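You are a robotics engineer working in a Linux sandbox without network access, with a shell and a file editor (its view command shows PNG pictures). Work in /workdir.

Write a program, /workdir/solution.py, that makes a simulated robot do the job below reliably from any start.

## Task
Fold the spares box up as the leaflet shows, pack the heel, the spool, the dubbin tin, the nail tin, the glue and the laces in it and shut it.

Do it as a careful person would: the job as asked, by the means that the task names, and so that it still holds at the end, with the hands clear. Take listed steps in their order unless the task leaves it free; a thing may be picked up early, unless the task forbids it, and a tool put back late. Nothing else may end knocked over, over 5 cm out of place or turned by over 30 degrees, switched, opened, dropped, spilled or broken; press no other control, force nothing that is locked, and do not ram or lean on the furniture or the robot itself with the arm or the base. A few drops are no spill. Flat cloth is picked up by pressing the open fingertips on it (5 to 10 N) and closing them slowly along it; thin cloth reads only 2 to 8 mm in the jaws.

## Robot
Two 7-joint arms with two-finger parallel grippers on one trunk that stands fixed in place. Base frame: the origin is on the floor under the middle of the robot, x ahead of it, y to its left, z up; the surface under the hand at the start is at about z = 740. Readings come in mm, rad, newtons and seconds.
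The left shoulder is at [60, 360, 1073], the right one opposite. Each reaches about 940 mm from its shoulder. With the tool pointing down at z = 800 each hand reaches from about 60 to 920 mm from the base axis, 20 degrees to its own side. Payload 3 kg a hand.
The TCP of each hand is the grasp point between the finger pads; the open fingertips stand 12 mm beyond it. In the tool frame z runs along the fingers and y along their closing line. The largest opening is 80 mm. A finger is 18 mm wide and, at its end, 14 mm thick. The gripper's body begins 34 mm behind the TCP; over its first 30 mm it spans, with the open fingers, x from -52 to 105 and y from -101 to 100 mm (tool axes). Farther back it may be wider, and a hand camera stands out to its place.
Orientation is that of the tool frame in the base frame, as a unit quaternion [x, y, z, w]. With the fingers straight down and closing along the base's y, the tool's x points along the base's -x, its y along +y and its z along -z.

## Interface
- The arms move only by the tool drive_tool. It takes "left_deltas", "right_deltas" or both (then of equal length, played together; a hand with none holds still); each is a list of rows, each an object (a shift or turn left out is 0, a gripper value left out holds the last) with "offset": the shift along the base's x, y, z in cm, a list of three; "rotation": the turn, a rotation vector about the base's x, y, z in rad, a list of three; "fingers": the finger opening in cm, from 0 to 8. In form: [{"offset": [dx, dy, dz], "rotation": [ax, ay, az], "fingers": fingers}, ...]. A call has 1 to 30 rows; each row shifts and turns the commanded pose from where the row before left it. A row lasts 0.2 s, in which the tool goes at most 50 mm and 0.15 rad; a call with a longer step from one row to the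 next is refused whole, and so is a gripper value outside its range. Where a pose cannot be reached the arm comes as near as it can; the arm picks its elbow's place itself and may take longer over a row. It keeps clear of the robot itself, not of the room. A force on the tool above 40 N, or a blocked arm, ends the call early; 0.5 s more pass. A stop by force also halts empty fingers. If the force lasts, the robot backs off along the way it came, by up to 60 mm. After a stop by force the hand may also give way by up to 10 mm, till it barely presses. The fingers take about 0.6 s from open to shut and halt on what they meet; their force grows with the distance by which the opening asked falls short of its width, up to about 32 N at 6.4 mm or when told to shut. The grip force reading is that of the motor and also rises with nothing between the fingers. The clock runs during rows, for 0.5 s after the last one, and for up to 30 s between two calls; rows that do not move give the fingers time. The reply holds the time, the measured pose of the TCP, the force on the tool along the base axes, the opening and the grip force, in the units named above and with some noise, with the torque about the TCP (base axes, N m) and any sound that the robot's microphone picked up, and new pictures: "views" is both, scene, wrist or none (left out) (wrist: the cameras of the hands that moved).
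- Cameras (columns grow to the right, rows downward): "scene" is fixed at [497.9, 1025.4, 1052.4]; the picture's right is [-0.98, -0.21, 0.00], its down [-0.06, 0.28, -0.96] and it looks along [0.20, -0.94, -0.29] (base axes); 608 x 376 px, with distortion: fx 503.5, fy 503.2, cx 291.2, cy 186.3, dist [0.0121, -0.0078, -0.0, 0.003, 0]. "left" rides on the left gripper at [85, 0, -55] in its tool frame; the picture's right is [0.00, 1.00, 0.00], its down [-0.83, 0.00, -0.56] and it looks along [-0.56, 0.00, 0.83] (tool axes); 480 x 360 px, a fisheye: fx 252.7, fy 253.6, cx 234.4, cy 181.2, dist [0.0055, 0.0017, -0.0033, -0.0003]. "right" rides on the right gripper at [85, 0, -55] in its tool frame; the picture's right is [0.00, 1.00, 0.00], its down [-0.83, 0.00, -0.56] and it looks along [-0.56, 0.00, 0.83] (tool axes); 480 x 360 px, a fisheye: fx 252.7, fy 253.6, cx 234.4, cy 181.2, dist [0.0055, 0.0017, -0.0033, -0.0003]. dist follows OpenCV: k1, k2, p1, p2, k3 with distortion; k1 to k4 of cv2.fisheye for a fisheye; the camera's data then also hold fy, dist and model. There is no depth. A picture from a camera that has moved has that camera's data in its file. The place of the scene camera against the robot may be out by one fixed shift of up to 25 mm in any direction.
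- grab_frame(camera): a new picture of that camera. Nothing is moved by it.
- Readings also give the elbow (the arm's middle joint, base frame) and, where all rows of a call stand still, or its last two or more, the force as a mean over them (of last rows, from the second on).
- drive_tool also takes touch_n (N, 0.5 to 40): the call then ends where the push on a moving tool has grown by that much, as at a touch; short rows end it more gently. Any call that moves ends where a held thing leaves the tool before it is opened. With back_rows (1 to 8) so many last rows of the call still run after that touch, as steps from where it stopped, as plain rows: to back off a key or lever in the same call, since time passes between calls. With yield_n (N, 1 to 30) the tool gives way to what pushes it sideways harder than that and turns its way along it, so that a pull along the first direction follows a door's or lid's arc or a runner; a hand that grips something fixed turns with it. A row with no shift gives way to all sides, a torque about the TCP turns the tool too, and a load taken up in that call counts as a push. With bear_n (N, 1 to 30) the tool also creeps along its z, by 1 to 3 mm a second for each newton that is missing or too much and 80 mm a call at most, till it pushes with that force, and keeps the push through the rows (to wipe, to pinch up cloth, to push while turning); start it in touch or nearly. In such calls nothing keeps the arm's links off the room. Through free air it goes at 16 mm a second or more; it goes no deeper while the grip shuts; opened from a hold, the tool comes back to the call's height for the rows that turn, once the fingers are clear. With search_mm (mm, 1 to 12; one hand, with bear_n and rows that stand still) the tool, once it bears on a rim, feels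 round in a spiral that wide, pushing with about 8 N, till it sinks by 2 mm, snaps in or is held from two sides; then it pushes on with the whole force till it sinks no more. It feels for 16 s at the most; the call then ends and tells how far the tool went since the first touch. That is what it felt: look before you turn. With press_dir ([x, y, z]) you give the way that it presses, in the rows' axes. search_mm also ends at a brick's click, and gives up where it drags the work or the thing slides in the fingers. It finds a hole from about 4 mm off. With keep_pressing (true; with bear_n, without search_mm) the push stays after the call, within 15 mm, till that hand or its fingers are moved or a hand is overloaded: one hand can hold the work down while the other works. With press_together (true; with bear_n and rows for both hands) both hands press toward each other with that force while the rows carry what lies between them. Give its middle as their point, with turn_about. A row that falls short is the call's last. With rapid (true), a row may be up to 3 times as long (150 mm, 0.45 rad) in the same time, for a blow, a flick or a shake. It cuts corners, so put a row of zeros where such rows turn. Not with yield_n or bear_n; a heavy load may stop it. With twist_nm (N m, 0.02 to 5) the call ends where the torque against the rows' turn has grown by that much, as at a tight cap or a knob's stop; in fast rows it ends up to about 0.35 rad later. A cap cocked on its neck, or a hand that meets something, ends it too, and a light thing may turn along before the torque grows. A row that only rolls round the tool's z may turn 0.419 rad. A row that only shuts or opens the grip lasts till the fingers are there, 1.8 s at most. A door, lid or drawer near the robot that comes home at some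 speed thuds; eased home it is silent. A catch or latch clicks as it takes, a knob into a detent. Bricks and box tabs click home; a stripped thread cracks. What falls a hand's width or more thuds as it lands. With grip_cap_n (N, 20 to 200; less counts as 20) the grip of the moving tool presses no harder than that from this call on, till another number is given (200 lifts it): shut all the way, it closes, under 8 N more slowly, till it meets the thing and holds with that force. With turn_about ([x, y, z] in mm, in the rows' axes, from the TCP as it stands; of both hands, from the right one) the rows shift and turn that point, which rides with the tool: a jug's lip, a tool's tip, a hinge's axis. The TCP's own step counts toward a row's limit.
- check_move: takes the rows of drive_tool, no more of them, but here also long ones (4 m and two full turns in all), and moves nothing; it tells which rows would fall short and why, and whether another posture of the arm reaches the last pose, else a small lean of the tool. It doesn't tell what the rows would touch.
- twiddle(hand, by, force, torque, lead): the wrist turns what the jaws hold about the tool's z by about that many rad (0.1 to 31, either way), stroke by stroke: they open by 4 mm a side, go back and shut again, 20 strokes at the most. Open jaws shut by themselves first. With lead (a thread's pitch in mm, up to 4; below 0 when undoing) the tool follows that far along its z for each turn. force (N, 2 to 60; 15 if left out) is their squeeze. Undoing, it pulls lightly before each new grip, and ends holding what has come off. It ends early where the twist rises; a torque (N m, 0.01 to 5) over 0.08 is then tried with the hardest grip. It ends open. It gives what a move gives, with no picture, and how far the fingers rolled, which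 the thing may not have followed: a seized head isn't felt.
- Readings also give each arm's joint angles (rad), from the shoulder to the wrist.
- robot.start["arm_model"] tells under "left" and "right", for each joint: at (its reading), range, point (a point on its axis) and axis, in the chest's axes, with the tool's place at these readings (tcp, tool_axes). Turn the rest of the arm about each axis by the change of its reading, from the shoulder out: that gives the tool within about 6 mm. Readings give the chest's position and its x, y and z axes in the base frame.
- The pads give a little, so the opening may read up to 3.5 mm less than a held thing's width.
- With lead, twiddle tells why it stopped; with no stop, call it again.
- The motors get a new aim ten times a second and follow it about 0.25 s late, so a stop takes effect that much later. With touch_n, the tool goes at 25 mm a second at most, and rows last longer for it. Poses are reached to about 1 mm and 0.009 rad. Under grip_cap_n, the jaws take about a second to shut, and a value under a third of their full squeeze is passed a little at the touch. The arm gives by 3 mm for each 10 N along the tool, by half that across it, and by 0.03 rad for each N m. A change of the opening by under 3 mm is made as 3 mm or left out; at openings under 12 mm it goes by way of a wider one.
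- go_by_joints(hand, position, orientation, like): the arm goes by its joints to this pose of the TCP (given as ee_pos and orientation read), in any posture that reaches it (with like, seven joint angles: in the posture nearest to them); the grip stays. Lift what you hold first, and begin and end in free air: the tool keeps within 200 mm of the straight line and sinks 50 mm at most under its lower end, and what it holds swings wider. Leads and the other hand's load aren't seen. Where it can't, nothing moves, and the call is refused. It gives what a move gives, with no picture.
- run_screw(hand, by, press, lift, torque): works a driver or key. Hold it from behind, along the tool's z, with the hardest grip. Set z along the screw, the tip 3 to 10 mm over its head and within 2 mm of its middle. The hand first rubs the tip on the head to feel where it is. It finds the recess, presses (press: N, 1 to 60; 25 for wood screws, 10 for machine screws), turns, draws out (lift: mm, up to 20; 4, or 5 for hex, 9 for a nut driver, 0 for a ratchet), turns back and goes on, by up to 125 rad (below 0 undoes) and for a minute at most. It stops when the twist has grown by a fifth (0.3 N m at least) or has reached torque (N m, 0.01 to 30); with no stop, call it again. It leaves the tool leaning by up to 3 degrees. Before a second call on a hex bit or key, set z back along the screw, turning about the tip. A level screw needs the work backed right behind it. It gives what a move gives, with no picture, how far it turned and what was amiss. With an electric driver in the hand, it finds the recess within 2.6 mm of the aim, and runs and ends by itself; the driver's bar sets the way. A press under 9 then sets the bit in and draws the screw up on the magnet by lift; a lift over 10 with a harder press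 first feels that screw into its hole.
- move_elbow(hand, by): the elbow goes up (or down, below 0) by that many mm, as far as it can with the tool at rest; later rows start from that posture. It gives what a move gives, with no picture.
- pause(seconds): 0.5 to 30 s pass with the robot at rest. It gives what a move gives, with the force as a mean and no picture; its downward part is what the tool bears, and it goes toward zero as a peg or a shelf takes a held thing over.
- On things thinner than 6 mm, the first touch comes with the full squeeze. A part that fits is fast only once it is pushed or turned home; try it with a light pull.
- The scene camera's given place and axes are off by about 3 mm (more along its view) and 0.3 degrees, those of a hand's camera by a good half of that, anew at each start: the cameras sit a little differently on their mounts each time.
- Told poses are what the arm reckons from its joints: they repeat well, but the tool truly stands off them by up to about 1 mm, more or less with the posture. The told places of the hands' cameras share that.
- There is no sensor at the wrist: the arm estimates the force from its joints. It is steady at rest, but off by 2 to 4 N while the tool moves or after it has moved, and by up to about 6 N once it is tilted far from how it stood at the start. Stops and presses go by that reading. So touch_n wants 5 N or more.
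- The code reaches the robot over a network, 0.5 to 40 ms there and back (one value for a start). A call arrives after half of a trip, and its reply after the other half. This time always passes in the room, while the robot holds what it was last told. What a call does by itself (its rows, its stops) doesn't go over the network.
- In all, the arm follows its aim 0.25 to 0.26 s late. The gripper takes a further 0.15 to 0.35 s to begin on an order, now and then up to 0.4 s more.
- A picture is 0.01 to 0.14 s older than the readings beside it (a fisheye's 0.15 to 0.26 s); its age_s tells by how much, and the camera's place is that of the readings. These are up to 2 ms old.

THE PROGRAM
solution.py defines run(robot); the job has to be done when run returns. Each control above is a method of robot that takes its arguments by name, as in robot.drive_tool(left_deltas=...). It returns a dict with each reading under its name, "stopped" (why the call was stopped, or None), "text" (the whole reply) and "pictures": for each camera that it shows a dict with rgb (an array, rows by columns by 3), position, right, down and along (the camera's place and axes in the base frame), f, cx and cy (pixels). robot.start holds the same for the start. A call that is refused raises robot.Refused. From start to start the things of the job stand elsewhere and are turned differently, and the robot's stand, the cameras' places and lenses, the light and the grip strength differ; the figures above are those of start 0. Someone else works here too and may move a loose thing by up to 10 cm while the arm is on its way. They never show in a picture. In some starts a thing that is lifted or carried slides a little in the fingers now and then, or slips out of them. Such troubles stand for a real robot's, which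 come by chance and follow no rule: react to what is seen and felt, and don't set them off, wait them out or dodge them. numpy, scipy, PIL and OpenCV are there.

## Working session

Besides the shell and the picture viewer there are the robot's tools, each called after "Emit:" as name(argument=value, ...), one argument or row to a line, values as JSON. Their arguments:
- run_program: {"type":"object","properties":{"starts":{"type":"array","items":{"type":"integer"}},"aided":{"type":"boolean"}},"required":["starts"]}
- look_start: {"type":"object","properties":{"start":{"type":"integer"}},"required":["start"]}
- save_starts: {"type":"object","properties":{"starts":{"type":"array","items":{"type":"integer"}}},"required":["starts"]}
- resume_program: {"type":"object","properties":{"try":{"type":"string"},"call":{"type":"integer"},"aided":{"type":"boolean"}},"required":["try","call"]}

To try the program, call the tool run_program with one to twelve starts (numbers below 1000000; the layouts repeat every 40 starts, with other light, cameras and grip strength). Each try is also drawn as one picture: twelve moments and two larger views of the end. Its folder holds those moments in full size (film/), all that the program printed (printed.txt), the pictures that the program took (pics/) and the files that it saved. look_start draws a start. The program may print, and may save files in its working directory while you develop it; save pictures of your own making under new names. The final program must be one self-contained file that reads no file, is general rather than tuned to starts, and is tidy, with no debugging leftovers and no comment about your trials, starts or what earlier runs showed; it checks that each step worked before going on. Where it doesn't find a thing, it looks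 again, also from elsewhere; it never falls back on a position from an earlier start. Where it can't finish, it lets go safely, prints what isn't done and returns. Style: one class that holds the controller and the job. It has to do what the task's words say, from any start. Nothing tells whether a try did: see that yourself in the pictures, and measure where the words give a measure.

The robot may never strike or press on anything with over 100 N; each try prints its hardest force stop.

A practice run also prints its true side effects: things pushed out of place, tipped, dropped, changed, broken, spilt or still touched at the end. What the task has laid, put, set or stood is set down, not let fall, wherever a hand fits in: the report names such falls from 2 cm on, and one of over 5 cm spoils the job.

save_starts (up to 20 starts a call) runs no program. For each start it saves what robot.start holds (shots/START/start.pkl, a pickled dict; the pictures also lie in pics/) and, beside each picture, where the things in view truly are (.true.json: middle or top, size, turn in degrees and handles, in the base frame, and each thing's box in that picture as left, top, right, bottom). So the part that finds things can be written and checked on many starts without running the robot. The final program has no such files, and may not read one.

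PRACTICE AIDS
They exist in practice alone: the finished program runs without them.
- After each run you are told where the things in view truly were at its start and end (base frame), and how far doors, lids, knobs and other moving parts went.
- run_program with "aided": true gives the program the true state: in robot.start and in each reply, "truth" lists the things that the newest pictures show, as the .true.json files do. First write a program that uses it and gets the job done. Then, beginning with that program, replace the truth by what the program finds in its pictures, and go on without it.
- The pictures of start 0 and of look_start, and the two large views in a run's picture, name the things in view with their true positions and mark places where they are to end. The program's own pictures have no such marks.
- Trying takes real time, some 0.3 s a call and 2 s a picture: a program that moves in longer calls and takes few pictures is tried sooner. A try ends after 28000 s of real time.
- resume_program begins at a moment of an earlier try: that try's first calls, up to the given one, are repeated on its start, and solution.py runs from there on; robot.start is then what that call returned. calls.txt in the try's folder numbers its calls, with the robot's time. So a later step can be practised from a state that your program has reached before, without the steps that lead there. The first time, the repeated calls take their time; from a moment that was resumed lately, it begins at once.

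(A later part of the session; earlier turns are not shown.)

```bash
cd /workdir && cat vision.py dbg.py build.sh sm.sh
```

```text
    # Seeing

    def develop(self, hand, reply):
        """A hand camera's picture with its colours taken against the table's grey and the hand itself masked out."""
        picture = dict(reply['pictures'][hand], hand=hand)
        rgb = cv2.GaussianBlur(picture['rgb'].astype(np.float32), (0, 0), 0.8) + 6
        red, green, blue = np.log(rgb).transpose(2, 0, 1)
        hue = np.dstack([red - blue, green - (red + blue) / 2])
        axes = np.array([picture['right'], picture['down'], picture['along']])
        rows, columns = np.indices(red.shape)
        clear = np.hypot((columns - picture['cx']) / picture['f'], (rows - picture['cy']) / picture['fy']) < 1.0
        half = self.reading[f'{hand}_width'] / 2
        fingers = [[(x, sign * (half + y), z) for x in (-13, 13) for y, z in ((-2, 14), (14, 14), (30, -22), (30, -36), (-2, -36))]
                   for sign in (1, -1)]
        body = [(22, y, -31) for y in range(-110, 111, 10)] + [(22, y, -80) for y in range(110, -111, -10)]
        view = np.array([[0, 1, 0], [-0.83, 0, -0.56], [-0.56, 0, 0.83]])
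        parts = [project(picture, picture['position'] + (np.array(part) - (85, 0, -55)) @ view.T @ axes, np.zeros(6))
                 for part in (*fingers, body)]
        clear &= ~fill(red.shape, [cv2.convexHull(part.astype(np.float32))[:, 0] for part in parts[:2]] + parts[2:])
        if hand not in self.grey:
            grey = vec(-0.1, 0.02)
            for reach in (0.2, 0.16, 0.12, 0.08, 0.08):
                grey = np.median(hue[clear & (np.linalg.norm(hue - grey, axis=2) < reach)], axis=0)
            self.grey[hand] = grey
        warm, tint = (hue - self.grey[hand]).transpose(2, 0, 1)
        picture.update(clear=clear, warm=warm, tint=tint, light=(red + green + blue) / 3,
                       brown=rgb[..., 0] - rgb[..., 2] * np.exp(self.grey[hand][0]),
                       card=(warm > 0.28) & (warm < 1.0) & (np.abs(tint - 0.08 * warm) < 0.1))
        return picture

    def pixels(self, picture, points):
        return project(picture, points, self.mount[picture['hand']])

    def mismatch(self, pictures, shape):
        """The share by which the folded blank's silhouette and the card in the pictures differ."""
        under, upper, _ = folded(shape)
        wrong = seen = 0
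        for picture in pictures:
            card, clear = picture['card'][::2, ::2], picture['clear'][::2, ::2]
            drawn = fill(card.shape, np.split(self.pixels(picture, (under + upper) / 2) / 2, RIM_ENDS))
            wrong += np.count_nonzero((drawn ^ card) & clear)
            seen += np.count_nonzero(card & clear)
        return wrong / max(seen, 1)

    def outline_matches(self, picture, shape, reach):
        """Pairs the silhouette's points with the card's edge nearby: point numbers, normals and pixels found."""
        under, upper, normals = folded(shape)
        low, high = self.pixels(picture, under), self.pixels(picture, upper)
        drawn = fill(picture['card'].shape, np.split(low, RIM_ENDS) + np.split(high, RIM_ENDS))
        along = np.vstack([np.roll(part, -1, axis=0) - part for part in np.split(high, RIM_ENDS)])
        across = along[:, ::-1] * (1, -1) / (np.linalg.norm(along, axis=1, keepdims=True) + 1e-9)
        across *= np.sign(np.sum(across * (self.pixels(picture, upper + normals) - high), axis=1, keepdims=True))
        on_top = np.sum((high - low) * across, axis=1) > 0
        steps = np.arange(-reach - 2, reach + 2.1, 0.5)
        lines = np.where(on_top[:, None], high, low)[:, None] + steps[:, None] * across[:, None]
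        brown, card = sample(picture['brown'], lines), sample(picture['card'], lines)
        drop = (brown[:, 2:-6] - brown[:, 6:-2]) * (card[:, :-8] > 0.5) * (card[:, 8:] < 0.5)
        weight = np.maximum(drop - 0.6 * drop.max(axis=1, keepdims=True), 0)
        offset = weight @ steps[4:-4] / (weight.sum(axis=1) + 1e-9)
        good = (normals.any(axis=1) & (drop.max(axis=1) > 6) & (sample(picture['clear'], lines).min(axis=1) > 0.9)
                & (sample(drawn, lines)[:, steps >= 2.5].max(axis=1) < 0.5))
        found = lines[:, len(steps) // 2] + offset[:, None] * across
        return np.flatnonzero(good) + len(under) * on_top[good], across[good], found[good]

    def refine(self, pictures, shape, creases, calibrate=False):
        """Least squares on the silhouette's edges for the box's place, the named creases and the cameras' mounts."""
        keys = ['x', 'y', 'yaw', *creases]
        first = np.concatenate([[shape[key] for key in keys], self.mount[LEFT], self.mount[RIGHT]])
        spread = np.concatenate([[20, 20, 5], [8] * len(creases), 2 * ([3, 3, 4, 0.4, 0.4, 0.4] if calibrate else [1e-3] * 6)])
        count = len(first) if calibrate else len(keys)

        def unpack(values):
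            return {**shape, **dict(zip(keys, values))}, {LEFT: values[-12:-6], RIGHT: values[-6:]}

        def misses(values, matches):
            trial, mount = unpack(values)
            points = np.vstack(folded(trial)[:2])
            return np.concatenate([np.sum((project(picture, points[index], mount[picture['hand']]) - found) * across, axis=1)
                                   for picture, (index, across, found) in zip(pictures, matches)])

        values = first.copy()
        for reach in (9, 9, 6, 4, 3, 3) if calibrate else (6, 4, 3, 3):
            matches = [self.outline_matches(picture, unpack(values)[0], reach) for picture in pictures]
            miss = misses(values, matches)
            slope = np.array([misses(values + 0.05 * step, matches) - miss for step in np.eye(len(values))[:count]]).T / 0.05
            weighted = slope.T / (1 + (4 * miss / reach) ** 2) / 4
            firmness = spread[:count] ** -2.0
            values[:count] -= np.linalg.solve(weighted @ slope + np.diag(firmness), weighted @ miss + firmness * (values - first)[:count])
            self.mount = unpack(values.copy())[1]
        return unpack(values)[0], misses(values, matches)

    def top_view(self, picture, image):
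        """An image laid out on the table's map."""
        return sample(image, self.pixels(picture, MAP))

    def first_guess(self, pictures):
        """The flat blank's rough place, from the largest patch of card on the table."""
        card = sum(self.top_view(picture, picture['card'] & picture['clear']) for picture in pictures) > 0.5
        count, labels, stats, _ = cv2.connectedComponentsWithStats(card.astype(np.uint8))
        if count < 2:
            return None
        middle = MAP[labels == 1 + np.argmax(stats[1:, cv2.CC_STAT_AREA])].mean(axis=0)
        guesses = [dict(dict.fromkeys(CREASES, 0.0), x=middle[0] + 55 * sin(yaw), y=middle[1] - 55 * cos(yaw), yaw=yaw)
                   for yaw in range(-160, 181, 20)]
        guesses.sort(key=lambda guess: self.mismatch(pictures, guess))
        fits = [descend(lambda shape: self.mismatch(pictures, shape), guess, {'x': 16, 'y': 16, 'yaw': 6}, 3) for guess in guesses[:3]]
        return min(fits, key=lambda fit: fit[0])[1]

    def photograph(self, views, jaws=0):
        """Takes the hands to their views, each a base-frame place and a yaw, and a picture from each."""
        goals = {hand: self.to_box((vec(x, y, TABLE + z), posture(yaw))) for hand, (x, y, z, yaw) in views.items()}
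        self.travel(goals, jaws=jaws, rest=2)
        return [self.develop(hand, self.robot.grab_frame(camera=hand)) for hand in views]

    def photograph_box(self, shape, aside=0):
        x = np.clip(shape['x'], 480, 600) + aside
        behind, height = (300, 270) if shape['inner wall'] > 70 else (240, 230)
        return self.photograph({LEFT: (x, shape['y'] + behind, height, -90), RIGHT: (x, shape['y'] - 200, 230, 90)})

    def adopt(self, shape, misses):
        """Takes a fitted shape as the box's, if enough of its outline was found where it should be."""
        if len(misses) < 90 or np.median(np.abs(misses)) > 0.8:
            return False
        self.shape, self.origin, self.axes = shape, vec(shape['x'], shape['y'], TABLE), turn(Z, shape['yaw'])
        return True

    def locate(self, expected):
        """Finds the box's place and the angles of its creases; expected holds what the last step should have made."""
        hoped = {**self.shape, **expected}
        creases = [name for name in CREASES if name in expected or abs(self.shape[name]) > 4 and name not in self.settled]
        steps = {'x': 4, 'y': 4, 'yaw': 2, **dict.fromkeys(creases, 8)}
        for aside in (0, -60, 60):
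            pictures = self.photograph_box(hoped, aside)
            fits = [descend(lambda shape: self.mismatch(pictures, shape) + 1e-4 * sum(abs(shape[name] - guess[name]) for name in creases),
                            guess, steps, 2) for guess in (hoped, self.shape)]
            shape, misses = self.refine(pictures, min(fits, key=lambda fit: fit[0])[1], creases)
            if self.adopt(shape, misses):
                return pictures
            hoped = {**hoped, 'x': shape['x'], 'y': shape['y'], 'yaw': shape['yaw']}
        raise RuntimeError("the box can't be made out")

    def survey(self):
        """Finds the blank, the table's edge, the leaflet and the spares, and calibrates both cameras on the blank."""
        first = [self.develop(hand, self.robot.start) for hand in SIDE]
        pictures = first
        for aside in (0, -60, 60):
            guess = self.first_guess(pictures)
            x, y = (min(guess['x'], 600), guess['y']) if guess else (550, 200)
            wide = self.photograph({LEFT: (x - 40 + aside, y + 60, 260, 0), RIGHT: (560 + aside, -300, 300, 90)}, jaws=80)
            pictures = wide
            guess = self.first_guess(wide)
            if guess:
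                pictures = wide + self.photograph_box(guess, aside)
                if self.adopt(*self.refine(pictures, guess, [], calibrate=True)):
                    break
        else:
            raise RuntimeError("the blank can't be found")
        self.map_table(*wide)
        for name in SPARES:
            self.spot(name, [wide[1], pictures[3], first[1], wide[0]])
        self.map_clutter(wide[1])

    def level_view(self, picture):
        """A picture's channels laid out on the table's map, with the local medians of light and warmth."""
        if 'level' not in picture:
            view = {key: self.top_view(picture, picture[key]) for key in ('light', 'warm', 'tint')}
            seen = view['seen'] = self.top_view(picture, picture['clear']) > 0.9
            for key in ('light', 'warm'):
                middle = np.median(view[key][seen])
                coarse = np.clip(np.where(seen, view[key] - middle, 0) * 80 + 128, 0, 255).astype(np.uint8)
                view[f'usual {key}'] = (cv2.medianBlur(coarse, 61) - 128.0) / 80 + middle
            picture['level'] = view
        return picture['level']

    def map_table(self, left, right):
        """The table's front edge and the ground that the leaflet stands on."""
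        view = self.level_view(right)
        strip = (MAP[0, :, 1] > -420) & (MAP[0, :, 1] < -120)
        step = sum(np.median(np.abs(view[key][4:, strip] - view[key][:-4, strip]), axis=1) for key in ('light', 'warm'))
        step *= (MAP[2:-2, 0, 0] < self.shape['x'] - 100) & (view['seen'][2:-2, strip].mean(axis=1) > 0.6)
        self.table_edge = MAP[np.flatnonzero(step > np.clip(0.5 * step.max(), 0.06, 0.12)).max(initial=0), 0, 0]

        evidence = []
        for view in map(self.level_view, (left, right)):
            rise = cv2.filter2D(view['light'], -1, np.sign(np.arange(-6.0, 7))[:, None] / 6)
            plain = cv2.erode((view['seen'] & (view['warm'] < 0.28)).astype(np.uint8), np.ones((9, 1)))
            evidence.append(np.where(plain, np.clip(rise, 0, 0.4) - 0.06, np.nan))
        evidence = np.nan_to_num(np.fmax(*evidence))
        behind = (MAP[..., 0] > self.shape['x'] + 150) & (np.abs(MAP[..., 1] - self.shape['y']) < 150)
        fits = []
        for yaw in range(-20, 21, 2):
            end = 105 * vec(cos(yaw), -sin(yaw))
            line = cv2.line(np.zeros((211, 211)), *(tuple(int(round(105 + sign * part)) for part in end) for sign in (1, -1)), 1)
            score = np.where(behind, cv2.filter2D(evidence, -1, line), 0)
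            fits.append((score.max(), yaw, MAP.reshape(-1, 3)[score.argmax()]))
        _, yaw, middle = max(fits, key=lambda fit: fit[0])
        self.leaflet = (middle[:2] + np.array([(0, 215), (0, -215), (300, -215), (300, 215)]) @ turn(Z, yaw)[:2, :2].T).astype(np.float32)

    def map_clutter(self, picture):
        """Marks what isn't free table, the spares apart: other things, the next table and what can't be seen."""
        view = self.level_view(picture)
        odd = (np.abs(view['light'] - view['usual light']) > 0.2) | (np.abs(view['warm'] - view['usual warm']) > 0.12)
        for place, _ in self.places.values():
            odd &= np.linalg.norm(MAP - place, axis=2) > 55
        off_table = (view['usual warm'] < -0.17) | (MAP[..., 0] < self.table_edge)
        self.clutter = odd | ~view['seen'] | (distance_from(off_table) < 12)

    def likeness(self, name, view):
        """How strongly each cell of a level view shows a spare's colour; about 1 at the spare's rim."""
        warm, tint, contrast = view['warm'], view['tint'], view['light'] - view['usual light']
        return view['seen'] * {
            'heel': -contrast / 0.45 * (np.abs(warm - 0.1) < 0.28) * (np.abs(tint + 0.04) < 0.11),
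            'glue': np.minimum(warm / 0.7, tint / 0.2),
            'laces': -warm / 0.3,
            'dubbin tin': tint / 0.13 * (warm < 0.35),
            'nail tin': -tint / 0.12 * (warm > 0.3),
            'spool': contrast / 0.2 * (np.abs(warm - 0.1) < 0.2) * (np.abs(tint) < 0.08),
        }[name]

    def fit_spare(self, name, picture, cells):
        """Fits a spare's silhouette to a patch of the map: the share that differs, its place and its yaw."""
        outline, heights = np.array(SPARES[name][0], float), SPARES[name][1]
        camera = picture['position'] + self.mount[picture['hand']][:3] @ [picture['right'], picture['down'], picture['along']]
        above, corner = camera[2] - TABLE, cells.mean(axis=0) - 60
        patch = fill((120, 120), [cv2.convexHull((cells - corner).astype(np.float32))[:, 0]])
        valid = sample(self.level_view(picture)['seen'], (np.dstack(np.indices((120, 120))) + corner[::-1] - MAP[0, 0, 1::-1]) / CELL) > 0.5

        def differ(fit):
            points = outline @ turn(Z, fit['yaw'])[:2, :2].T + (fit['x'], fit['y']) - camera[:2]
            points = np.vstack([points * above / (above - z) for z in heights]) + camera[:2] - corner
            drawn = fill(patch.shape, [cv2.convexHull(points.astype(np.float32))[:, 0]])
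            return (np.count_nonzero((drawn ^ patch) & valid) + 0.2 * np.count_nonzero(drawn & ~valid)) / np.count_nonzero(drawn | patch)

        x, y = camera[:2] + (corner + 60 - camera[:2]) * (1 - np.mean(heights) / above)
        guesses = sorted(({'x': x, 'y': y, 'yaw': yaw} for yaw in range(0, 360, 15)), key=differ)
< truncated lines 236-329 >
...th'], reply['pictures'][hand], dict(s.robot.T), sys._getframe(3).f_code.co_name), f)
        return p
    def save(s):
        pickle.dump({k: v for k, v in s.__dict__.items() if k not in ('robot', 'reading', 'clutter')}, open('state_%03d.pkl' % s.robot.n, 'wb'))
    def adopt(s, shape, misses):
        ok = BoxPacker.adopt(s, shape, misses); T = s.robot.T; b = T.get('spares box')
        txt = ' '.join('%s=%.0f' % (short(n), shape[n]) + ('(%.0f)' % T[NAMES[n]]['now'] if T.get(NAMES[n], {'n': -9})['n'] >= s.robot.n - 1 else '') for n in CREASES if abs(shape[n]) > 4 or abs(T.get(NAMES[n], {}).get('now', 0)) > 4)
        print('%d %.0fs' % (s.robot.n, s.reading['time_s']), 'box' if ok else 'REJECT', '%.0f %.0f %.1f' % (shape['x'], shape['y'], shape['yaw']), 'err %.1f %.1f %.1f' % (shape['x'] - b['centre'][0], shape['y'] - b['centre'][1], shape['yaw'] - b['yaw']) if b else '', 'n%d m%.2f' % (len(misses), np.median(abs(misses))), txt)
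        s.save(); return ok
    def map_table(s, *a):
        BoxPacker.map_table(s, *a); l = s.robot.T.get('leaflet')
        print('edge', s.table_edge, 'leaflet', s.leaflet[:, 0].min(), l and (l['centre'][0] - 96, l['yaw']), 'mount', s.mount[LEFT], s.mount[RIGHT])
    def missed(s, hand):
        m = BoxPacker.missed(s, hand)
        if m > 4 and not s.reading['stopped'] and sys._getframe(1).f_locals.get('options', {}).get('bear_n') is None:
            d = [{'offset': list((s.aim[hand][0] - s.measured(hand)[0]) / 10), 'rotation': list(Rotation.from_matrix(s.aim[hand][1] @ s.measured(hand)[1].T).as_rotvec())}]
            s.robot.n += 1; why = s.robot.r.check_move(**{hand + '_deltas': d})['text'][:140].replace('\n', ' ')
            print('  MISS call', s.robot.n - 1, hand, '%.0f' % m, why)
        return m
    def find(s, name, picture):
        r = BoxPacker.find(s, name, picture); s.shares = getattr(s, 'shares', []) + ['%.2f' % r[0]]; return r
    def spot(s, name, pictures):
        s.shares = []; ok = BoxPacker.spot(s, name, pictures); t = s.robot.T.get(name)
        print('  %d spot' % s.robot.n, name, *s.shares, s.places[name][0][:2] if ok else 'NONE', ('err %s %.0f' % (s.places[name][0][:2] - t['centre'][:2], (s.places[name][1] - t['yaw'] + 90) % 180 - 90) if ok else t['centre']) if t else '')
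        return ok
    def step(s, what, *a):
        print('STEP', what, s.robot.n); return BoxPacker.step(s, what, *a)
    def withdraw(s):
        print('  withdraw', s.robot.n, repr(sys.exc_info()[1])[:110]); BoxPacker.withdraw(s)
def run(robot):
    spy = Spy(robot); job = spy.job = Debug(spy)
    try: job.run()
    except Exception: print(traceback.format_exc())
    print('END %.0fs cpu %.0fs' % (job.reading['time_s'], time.process_time()))
#!/bin/sh
# build.sh [extra.py ...] : solution.py = parts (+ practice files)
cat head.py motion.py vision.py job.py "$@" > solution.py && python3 -m py_compile solution.py && wc -l solution.py
#!/bin/sh
# sm.sh run : what went off plan in each start
for d in runs/$1_*; do echo "== $d"; python3 - $d <<'P'
import sys,re
L=open(sys.argv[1]+'/log.txt').read().split('\n'); last=None; out=[]
for i,l in enumerate(L):
    if l.startswith('STEP'): last=l
    m=re.search(r'err (\S+) (\S+) (\S+) n',l)
    s=re.search(r'spot.*err \[\s*(\S+)\s+(\S+?)\s*\]',l)
    bad=(l and not l.startswith(('STEP','edge','  heard click','The box is','END')) and not m and not s) or 'REJECT' in l or (m and max(abs(float(x)) for x in m.groups())>3) or (s and not l.startswith('  6 ') and max(abs(float(x)) for x in s.groups())>5)
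    if m and i+1<len(L) and not L[i+1].startswith(('STEP','edge','The box')) and 'spot' not in L[i+1]: bad=True
    if bad:
        if last: out.append(last); last=None
        out.append(l[:170])
    if l.startswith(('edge',)): out.append(l[:22])
    if l.startswith(('The box is','END')): out.append(l)
print('\n'.join(out[:28]+out[28:][-3:]))
P
done; date
```

```bash
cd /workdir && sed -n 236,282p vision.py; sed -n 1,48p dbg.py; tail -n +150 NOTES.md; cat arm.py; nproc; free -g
```

```text
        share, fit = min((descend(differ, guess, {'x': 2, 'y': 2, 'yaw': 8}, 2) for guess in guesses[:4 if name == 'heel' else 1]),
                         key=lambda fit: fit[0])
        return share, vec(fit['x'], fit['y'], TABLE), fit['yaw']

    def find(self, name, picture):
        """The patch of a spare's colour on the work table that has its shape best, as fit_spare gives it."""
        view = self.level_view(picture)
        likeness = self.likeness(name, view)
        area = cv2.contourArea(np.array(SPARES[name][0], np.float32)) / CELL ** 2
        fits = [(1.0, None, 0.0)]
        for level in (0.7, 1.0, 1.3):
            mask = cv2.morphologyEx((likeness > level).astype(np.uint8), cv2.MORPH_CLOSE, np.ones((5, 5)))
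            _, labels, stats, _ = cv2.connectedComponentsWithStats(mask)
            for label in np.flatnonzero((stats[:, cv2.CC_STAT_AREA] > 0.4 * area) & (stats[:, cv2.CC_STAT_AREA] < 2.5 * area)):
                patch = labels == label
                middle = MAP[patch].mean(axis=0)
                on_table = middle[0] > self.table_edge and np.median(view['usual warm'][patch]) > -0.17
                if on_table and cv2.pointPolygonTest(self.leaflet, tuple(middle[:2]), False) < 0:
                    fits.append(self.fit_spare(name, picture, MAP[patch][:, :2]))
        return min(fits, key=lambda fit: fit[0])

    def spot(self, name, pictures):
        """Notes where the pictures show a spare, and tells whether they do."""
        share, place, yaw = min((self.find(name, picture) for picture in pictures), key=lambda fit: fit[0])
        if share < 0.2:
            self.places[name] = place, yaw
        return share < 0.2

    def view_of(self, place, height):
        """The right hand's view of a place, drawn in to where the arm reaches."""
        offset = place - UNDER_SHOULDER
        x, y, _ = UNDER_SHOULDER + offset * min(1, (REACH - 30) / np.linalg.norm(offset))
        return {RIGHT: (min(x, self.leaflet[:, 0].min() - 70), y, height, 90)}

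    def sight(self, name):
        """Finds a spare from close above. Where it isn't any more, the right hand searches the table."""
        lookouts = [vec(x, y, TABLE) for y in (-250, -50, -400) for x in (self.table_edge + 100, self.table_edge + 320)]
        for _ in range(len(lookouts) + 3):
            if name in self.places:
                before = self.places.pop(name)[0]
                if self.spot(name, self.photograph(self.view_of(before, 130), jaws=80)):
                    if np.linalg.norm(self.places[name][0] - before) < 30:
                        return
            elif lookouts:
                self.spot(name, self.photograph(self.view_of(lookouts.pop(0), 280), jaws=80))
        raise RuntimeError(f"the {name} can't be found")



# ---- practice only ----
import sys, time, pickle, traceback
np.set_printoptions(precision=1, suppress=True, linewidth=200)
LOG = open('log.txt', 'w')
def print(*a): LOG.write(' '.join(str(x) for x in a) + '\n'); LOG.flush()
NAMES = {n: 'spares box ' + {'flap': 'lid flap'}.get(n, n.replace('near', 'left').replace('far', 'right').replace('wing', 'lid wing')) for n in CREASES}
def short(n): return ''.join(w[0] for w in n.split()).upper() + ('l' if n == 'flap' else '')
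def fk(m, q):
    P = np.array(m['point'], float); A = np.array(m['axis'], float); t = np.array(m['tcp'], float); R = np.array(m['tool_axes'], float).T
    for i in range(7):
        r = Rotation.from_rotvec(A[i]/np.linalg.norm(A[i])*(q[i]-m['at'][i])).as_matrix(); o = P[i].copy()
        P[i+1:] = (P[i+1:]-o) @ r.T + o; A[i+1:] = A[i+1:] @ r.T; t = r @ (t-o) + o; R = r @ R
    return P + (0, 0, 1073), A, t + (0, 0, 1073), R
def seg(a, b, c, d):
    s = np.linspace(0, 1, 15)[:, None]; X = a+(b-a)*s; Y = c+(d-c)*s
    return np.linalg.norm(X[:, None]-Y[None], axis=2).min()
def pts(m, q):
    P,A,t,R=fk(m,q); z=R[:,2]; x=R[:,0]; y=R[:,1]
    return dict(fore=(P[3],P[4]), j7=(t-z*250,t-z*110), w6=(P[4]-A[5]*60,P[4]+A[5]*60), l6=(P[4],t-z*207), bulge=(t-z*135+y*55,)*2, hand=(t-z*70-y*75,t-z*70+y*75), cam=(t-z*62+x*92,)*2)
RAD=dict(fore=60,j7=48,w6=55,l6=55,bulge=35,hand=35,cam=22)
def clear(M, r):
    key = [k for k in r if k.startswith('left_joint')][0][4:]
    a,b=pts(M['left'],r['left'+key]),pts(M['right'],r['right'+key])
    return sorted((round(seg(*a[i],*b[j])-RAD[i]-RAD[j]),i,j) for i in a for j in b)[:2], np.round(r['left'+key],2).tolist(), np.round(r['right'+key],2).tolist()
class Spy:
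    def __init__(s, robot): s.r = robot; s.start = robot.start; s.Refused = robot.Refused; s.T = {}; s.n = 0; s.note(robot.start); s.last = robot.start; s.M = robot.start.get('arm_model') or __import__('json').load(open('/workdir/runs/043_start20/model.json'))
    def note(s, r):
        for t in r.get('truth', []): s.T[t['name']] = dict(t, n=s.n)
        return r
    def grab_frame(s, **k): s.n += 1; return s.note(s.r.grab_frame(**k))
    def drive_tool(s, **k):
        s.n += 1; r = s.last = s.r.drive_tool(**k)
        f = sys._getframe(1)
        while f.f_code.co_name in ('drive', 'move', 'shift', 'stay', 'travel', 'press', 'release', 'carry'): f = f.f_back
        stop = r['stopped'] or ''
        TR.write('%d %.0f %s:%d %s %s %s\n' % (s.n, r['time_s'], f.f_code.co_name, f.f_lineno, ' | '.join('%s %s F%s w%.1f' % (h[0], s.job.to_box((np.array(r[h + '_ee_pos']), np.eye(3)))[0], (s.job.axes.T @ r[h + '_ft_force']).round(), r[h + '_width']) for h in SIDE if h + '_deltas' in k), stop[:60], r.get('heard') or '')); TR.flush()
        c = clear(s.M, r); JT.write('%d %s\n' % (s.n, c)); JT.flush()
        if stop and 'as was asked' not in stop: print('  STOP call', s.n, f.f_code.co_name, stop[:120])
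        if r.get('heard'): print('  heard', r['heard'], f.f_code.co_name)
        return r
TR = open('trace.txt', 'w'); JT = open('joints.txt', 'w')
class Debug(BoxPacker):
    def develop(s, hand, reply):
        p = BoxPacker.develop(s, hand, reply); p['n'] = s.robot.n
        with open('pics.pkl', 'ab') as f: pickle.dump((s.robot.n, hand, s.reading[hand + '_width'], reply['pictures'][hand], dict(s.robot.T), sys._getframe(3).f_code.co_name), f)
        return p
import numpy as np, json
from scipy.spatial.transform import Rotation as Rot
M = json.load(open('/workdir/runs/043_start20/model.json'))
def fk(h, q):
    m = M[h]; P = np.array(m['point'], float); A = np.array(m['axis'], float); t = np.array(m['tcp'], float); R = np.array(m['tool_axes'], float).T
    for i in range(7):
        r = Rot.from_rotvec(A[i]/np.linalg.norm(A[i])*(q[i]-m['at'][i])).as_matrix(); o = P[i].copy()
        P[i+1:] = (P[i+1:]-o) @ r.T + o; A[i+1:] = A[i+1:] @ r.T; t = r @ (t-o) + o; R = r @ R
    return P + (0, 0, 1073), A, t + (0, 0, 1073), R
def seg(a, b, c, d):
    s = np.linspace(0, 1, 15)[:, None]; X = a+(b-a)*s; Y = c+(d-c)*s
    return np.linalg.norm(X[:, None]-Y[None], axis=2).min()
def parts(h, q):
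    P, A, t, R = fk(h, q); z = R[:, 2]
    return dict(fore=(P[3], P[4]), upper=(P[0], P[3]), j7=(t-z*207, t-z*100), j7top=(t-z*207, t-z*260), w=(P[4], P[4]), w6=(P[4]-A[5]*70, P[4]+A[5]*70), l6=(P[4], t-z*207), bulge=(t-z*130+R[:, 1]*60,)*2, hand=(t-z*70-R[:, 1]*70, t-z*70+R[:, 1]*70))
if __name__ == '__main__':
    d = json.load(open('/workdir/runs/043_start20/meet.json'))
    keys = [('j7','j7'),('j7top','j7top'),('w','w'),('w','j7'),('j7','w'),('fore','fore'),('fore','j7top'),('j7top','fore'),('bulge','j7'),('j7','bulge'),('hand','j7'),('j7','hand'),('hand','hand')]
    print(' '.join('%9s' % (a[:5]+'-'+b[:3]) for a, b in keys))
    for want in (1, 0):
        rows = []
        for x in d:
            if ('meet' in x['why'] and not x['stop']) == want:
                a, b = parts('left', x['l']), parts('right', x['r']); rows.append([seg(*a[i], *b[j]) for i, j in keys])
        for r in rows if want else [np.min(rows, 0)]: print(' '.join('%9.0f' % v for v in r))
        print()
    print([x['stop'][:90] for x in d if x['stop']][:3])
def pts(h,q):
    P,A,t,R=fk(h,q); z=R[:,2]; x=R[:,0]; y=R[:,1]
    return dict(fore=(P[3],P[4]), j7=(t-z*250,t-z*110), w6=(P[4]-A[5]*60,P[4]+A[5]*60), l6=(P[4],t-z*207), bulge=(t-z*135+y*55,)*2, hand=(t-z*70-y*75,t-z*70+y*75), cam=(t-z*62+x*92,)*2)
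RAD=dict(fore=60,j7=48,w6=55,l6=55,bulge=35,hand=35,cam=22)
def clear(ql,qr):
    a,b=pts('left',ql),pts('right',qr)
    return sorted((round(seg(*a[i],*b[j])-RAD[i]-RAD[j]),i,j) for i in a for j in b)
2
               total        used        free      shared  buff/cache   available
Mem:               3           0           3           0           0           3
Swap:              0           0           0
```

```bash
cd /workdir && ./sm.sh 060; ls runs | tail -8; ls runs/060_*0 | head -30
```

```text
== runs/060_start0
edge 448.0 leaflet 844
STEP lock the front wall 175
  STOP call 187 roll_front stopped in row 10 (right hand): the held thing left the tool; the commanded pose is now the measured one
  STOP call 188 roll_front stopped in row 6 (right hand): the held thing left the tool; the commanded pose is now the measured one
  STOP call 189 roll_front stopped in row 3 (right hand): the held thing left the tool; the commanded pose is now the measured one
STEP fold the near wing 224
238 476s REJECT 560 -2 -0.8 err -1.6 0.6 0.2 n85 m0.19 FW=90(49) WT=80(43) IW=99(54) BW=16 NS=89 NFE=90(86) NBE=93 FS=89 FFE=90(87) FBE=93
241 478s box 561 -3 -0.7 err -0.5 -0.0 0.3 n96 m0.15 FW=90(49) WT=80(43) IW=99(54) BW=15 NS=89 NFE=90(86) NBE=93 FS=89 FFE=90(87) FBE=93
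255 511s REJECT 562 -3 -1.0 err -0.8 -0.4 0.0 n84 m0.14 FW=90(49) WT=80(43) IW=99(54) BW=15 NS=89 NFE=90(86) NBE=93 FS=89 FFE=90(87) FBE=93
258 512s box 563 -4 -0.9 err -0.4 -0.8 0.1 n95 m0.17 FW=90(49) WT=80(43) IW=99(54) BW=14 NS=89 NFE=90(86) NBE=93 FS=89 FFE=90(87) FBE=93
  MISS call 260 right 4 every row is in reach
273 545s REJECT 562 -2 -2.0 err -0.9 -0.4 0.0 n83 m0.11 FW=90(49) WT=80(43) IW=99(54) BW=14 NW=94(93) NS=89 NFE=90(86) NBE=93 FS=89 FFE=90(87) FBE=93
276 547s REJECT 575 -12 -0.4 err 12.4 -9.9 1.6 n180 m1.62 FW=90(49) WT=80(43) IW=99(54) BW=9 NW=-67(93) NS=89 NFE=90(86) NBE=93 FS=89 FFE=90(87) FBE=93
279 549s REJECT 564 -10 -1.3 err 1.1 -7.5 0.7 n133 m1.26 FW=90(49) WT=80(43) IW=99(54) BW=12 NW=86(93) NS=89 NFE=90 NBE=93 FS=89 FFE=90(87) FBE=93
Stopped: the box can't be made out. Not done: fold the box, pack the heel, pack the glue, pack the laces, pack the dubbin tin, pack the nail tin, pack the spool, look at 
  withdraw 279 RuntimeError("the box can't be made out")
END 549s cpu 8s
== runs/060_start1
edge 498.0 leaflet 953
STEP raise the front wall 167
  STOP call 175 hold_down stopped in row 17 (left hand): the held thing left the tool; the commanded pose is now the measured one
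Stopped: row 1 steps farther than a row can; nothing moved. Not done: fold the box, pack the heel, pack the glue, pack the laces, pack the dubbin tin, pack the nail tin, 
  withdraw 176 Refused('row 1 steps farther than a row can; nothing moved')
  heard thud, thud withdraw
  MISS call 177 left 71 every row is in reach
END 346s cpu 6s
== runs/060_start20
edge 498.0 leaflet 895
STEP lift the far ears 36
51 91s box 561 112 1.1 err -0.4 0.7 0.1 n233 m0.17 NFE=14 NBE=14 FFE=6 FBE=6
STEP lock the front wall 149
  STOP call 162 roll_front stopped in row 3 (right hand): the held thing left the tool; the commanded pose is now the measured one
  STOP call 163 roll_front stopped in row 3 (right hand): the held thing left the tool; the commanded pose is now the measured one
181 382s box 560 118 -3.4 err -0.2 0.1 -0.4 n224 m0.19 FW=45(47) WT=11(46) IW=-0(54) NS=59 NFE=85(89) NBE=93 FS=59 FFE=84(89) FBE=95
  STOP call 193 roll_front stopped in row 3 (right hand): the force on the tool passed its limit at 43 N (the readings are from after the stop); th
While trying to lock the front wall: stopped in row 3 (right hand): the force on the tool passed its limit at 43 N (the readings are from after the stop); the commanded p
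  withdraw 193 RuntimeError('stopped in row 3 (right hand): the force on the tool passed its limit at 43 N (the readings are 
203 424s box 591 114 8.3 err -0.8 0.4 0.3 n240 m0.25 FW=47(48) WT=12(50) IW=-2(51) NS=56(54) NFE=85(94) NBE=93 FS=57 FFE=85(90) FBE=96
  STOP call 215 roll_front stopped in row 7 (right hand): the force on the tool passed its limit at 41 N (the readings are from after the stop); th
While trying to lock the front wall: stopped in row 7 (right hand): the force on the tool passed its limit at 41 N (the readings are from after the stop); the commanded p
  withdraw 215 RuntimeError('stopped in row 7 (right hand): the force on the tool passed its limit at 41 N (the readings are 
  MISS call 217 right 60 right hand would fall short: row 1 (row 1: the arm would meet the other arm; short by 61.0 mm and 0.0 rad; no clear posture reaches the last
226 468s box 601 123 13.3 err -1.2 0.7 0.3 n253 m0.21 FW=46(47) WT=12(47) IW=-0(55) NS=60 NFE=85(89) NBE=93 FS=56 FFE=85(89) FBE=95
Stopped: couldn't lock the front wall. Not done: fold the box, pack the heel, pack the glue, pack the laces, pack the dubbin tin, pack the nail tin, pack the spool, look 
  withdraw 226 RuntimeError("couldn't lock the front wall")
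END 468s cpu 7s
== runs/060_start22
edge 252.0 leaflet 676
STEP lift the near ears 35
49 84s box 436 114 -0.0 err 1.3 0.6 -0.0 n230 m0.19 
STEP fold the back ears 93
  STOP call 99 fold_ears stopped in row 9 (right hand): the force on the tool passed its limit at 40 N (the readings are from after the stop); th
While trying to fold the back ears: stopped in row 9 (right hand): the force on the tool passed its limit at 40 N (the readings are from after the stop); the commanded po
  withdraw 99 RuntimeError('stopped in row 9 (right hand): the force on the tool passed its limit at 40 N (the readings are 
109 201s box 440 111 1.8 err 1.1 0.2 -0.2 n248 m0.24 NFE=85 NBE=50 FFE=85(86) FBE=14
STEP fold the near wing 225
  MISS call 226 right 113 right hand would fall short: row 1 (row 1: the arm would meet the other arm; short by 111.0 mm and 0.0 rad; another posture of the arm reach
While trying to fold the near wing: the right hand fell short of its pose
  withdraw 227 RuntimeError('the right hand fell short of its pose')
  MISS call 229 right 49 right hand would fall short: row 1 (row 1: the arm would meet the robot's body; short by 50.0 mm and 0.0 rad; no clear posture reaches the l
234 478s box 437 -1 1.8 err 2.2 -0.3 -0.2 n222 m0.27 FW=90(90) WT=80(81) IW=99(98) BW=16 NS=89 NFE=90(90) NBE=93 FS=89 FFE=90(90) FBE=93
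  MISS call 235 right 112 right hand would fall short: row 1 (row 1: the arm would meet the robot's body; short by 112.0 mm and 0.0 rad; another posture of the arm re
While trying to fold the near wing: the right hand fell short of its pose
  withdraw 236 RuntimeError('the right hand fell short of its pose')
  MISS call 238 right 53 right hand would fall short: row 1 (row 1: the arm would meet the robot's body; short by 54.0 mm and 0.0 rad; no clear posture reaches the l
243 490s box 437 -1 1.8 err 2.1 -0.1 -0.2 n222 m0.29 FW=90(90) WT=80(81) IW=99(98) BW=16 NS=89 NFE=90(90) NBE=93 FS=89 FFE=90(90) FBE=93
  MISS call 244 right 112 right hand would fall short: row 1 (row 1: the arm would meet the robot's body; short by 113.0 mm and 0.0 rad; another posture of the arm re
While trying to fold the near wing: the right hand fell short of its pose
  withdraw 245 RuntimeError('the right hand fell short of its pose')
  MISS call 247 right 58 right hand would fall short: row 1 (row 1: the arm would meet the robot's body; short by 59.0 mm and 0.0 rad; no clear posture reaches the l
252 501s box 437 -1 1.8 err 2.0 -0.0 -0.2 n222 m0.27 FW=90(90) WT=80(81) IW=99(98) BW=16 NS=89 NFE=90(90) NBE=93 FS=89 FFE=90(90) FBE=93
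Stopped: couldn't fold the near wing. Not done: fold the box, pack the heel, pack the glue, pack the laces, pack the dubbin tin, pack the nail tin, pack the spool, look a
  withdraw 252 RuntimeError("couldn't fold the near wing")
END 501s cpu 7s
== runs/060_start34
edge 300.0 leaflet 756
STEP lift the near ears 61
75 122s box 496 224 21.4 err -0.8 0.3 0.4 n198 m0.19 
STEP raise the near side 155
  STOP call 157 hold_down stopped in row 4 (left hand): the force on the tool passed its limit at 40 N (the readings are from after the stop); the
While trying to raise the near side: stopped in row 4 (left hand): the force on the tool passed its limit at 40 N (the readings are from after the stop); the commanded po
  withdraw 157 RuntimeError('stopped in row 4 (left hand): the force on the tool passed its limit at 40 N (the readings are f
163 310s box 518 111 0.3 err -0.6 -0.4 0.3 n252 m0.22 NFE=85 NBE=94 FS=50 FFE=85(86) FBE=95
STEP raise the front wall 177
  MISS call 189 right 52 right hand would fall short: row 1 (row 1: joint 1, 7 at its end (1 is at the shoulder); short by 36.0 mm and 0.209 rad; another posture of 
While trying to raise the front wall: the right hand fell short of its pose
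  withdraw 190 RuntimeError('the right hand fell short of its pose')
200 392s box 520 118 -0.9 err 0.2 -0.2 0.1 n224 m0.25 FW=31(29) WT=3(5) NS=46 NFE=85(85) NBE=95 FS=50 FFE=85(86) FBE=96
  MISS call 212 right 59 right hand would fall short: row 1 (row 1: joint 1, 7 at its end (1 is at the shoulder); short by 40.0 mm and 0.244 rad; another posture of 
While trying to raise the front wall: the right hand fell short of its pose
  withdraw 213 RuntimeError('the right hand fell short of its pose')
STEP lock the front wall 223
  MISS call 228 left 5 left hand would fall short: row 1 (row 1: the arm would meet the other arm; short by 6.0 mm and 0.017 rad; another posture of the arm reache
  STOP call 235 roll_front stopped in row 3 (right hand): the force on the tool passed its limit at 44 N (the readings are from after the stop) (ha
While trying to lock the front wall: stopped in row 3 (right hand): the force on the tool passed its limit at 44 N (the readings are from after the stop) (hand on the oth
  withdraw 235 RuntimeError('stopped in row 3 (right hand): the force on the tool passed its limit at 44 N (the readings are 
  STOP call 237 withdraw stopped in row 1 (left hand): the arm was blocked (hand on something outside); the commanded pose is now the measured on
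245 482s box 525 115 0.7 err -0.6 -0.8 -0.3 n226 m0.18 FW=43(43) WT=5(6) NS=54 NFE=86(86) NBE=95 FS=54 FFE=85(86) FBE=96
  STOP call 257 roll_front stopped in row 10 (right hand): the held thing left the tool; the commanded pose is now the measured one
  STOP call 258 roll_front stopped in row 4 (right hand): the held thing left the tool; the commanded pose is now the measured one
STEP fold the far wing 310
  MISS call 313 right 91 every row is in reach
While trying to fold the far wing: the right hand fell short of its pose
Stopped: couldn't fold the far wing. Not done: fold the box, pack the heel, pack the glue, pack the laces, pack the dubbin tin, pack the nail tin, pack the spool, look at
  withdraw 343 RuntimeError("couldn't fold the far wing")
END 691s cpu 9s
== runs/060_start35
edge 498.0 leaflet 884
STEP raise the front wall 141
  STOP call 145 raise_front stopped in row 28 (right hand): the force on the tool passed its limit at 40 N (the readings are from after the stop); t
While trying to raise the front wall: stopped in row 28 (right hand): the force on the tool passed its limit at 40 N (the readings are from after the stop); the commanded
  withdraw 145 RuntimeError('stopped in row 28 (right hand): the force on the tool passed its limit at 40 N (the readings are
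152 308s REJECT 617 397 6.0 err 118.3 38.4 62.0 n15 m0.41 FW=64 NS=32 NFE=49 NBE=94(94) FS=41(28) FFE=69(84) FBE=94(15)
155 311s REJECT 602 682 8.3 err 125.8 44.4 62.3 n15 m0.55 FW=62 NS=31 NFE=68 NBE=94(94) FS=41(28) FFE=73(84) FBE=90(9)
  MISS call 156 left 242 every row is in reach
  MISS call 157 right 241 right hand would fall short: row 1 (row 1: the arm is stretched; short by 242.0 mm and 0.0 rad; no clear posture reaches the last pose from 
Stopped: the left hand fell short of its pose. Not done: fold the box, pack the heel, pack the glue, pack the laces, pack the dubbin tin, pack the nail tin, pack the spoo
  withdraw 158 RuntimeError('the left hand fell short of its pose')
END 313s cpu 6s
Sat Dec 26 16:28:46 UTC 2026
058_start65
059_start25
060_start0
060_start1
060_start20
060_start22
060_start34
060_start35
runs/060_start0:
calls.txt
film
film.png
joints.txt
log.txt
pics
pics.pkl
printed.txt
solution.py
state_006.pkl
state_061.pkl
state_075.pkl
state_091.pkl
state_109.pkl
state_127.pkl
state_141.pkl
state_155.pkl
state_175.pkl
state_208.pkl
state_224.pkl
state_238.pkl
state_241.pkl
state_255.pkl
state_258.pkl
state_273.pkl
state_276.pkl
state_279.pkl
trace.txt
```

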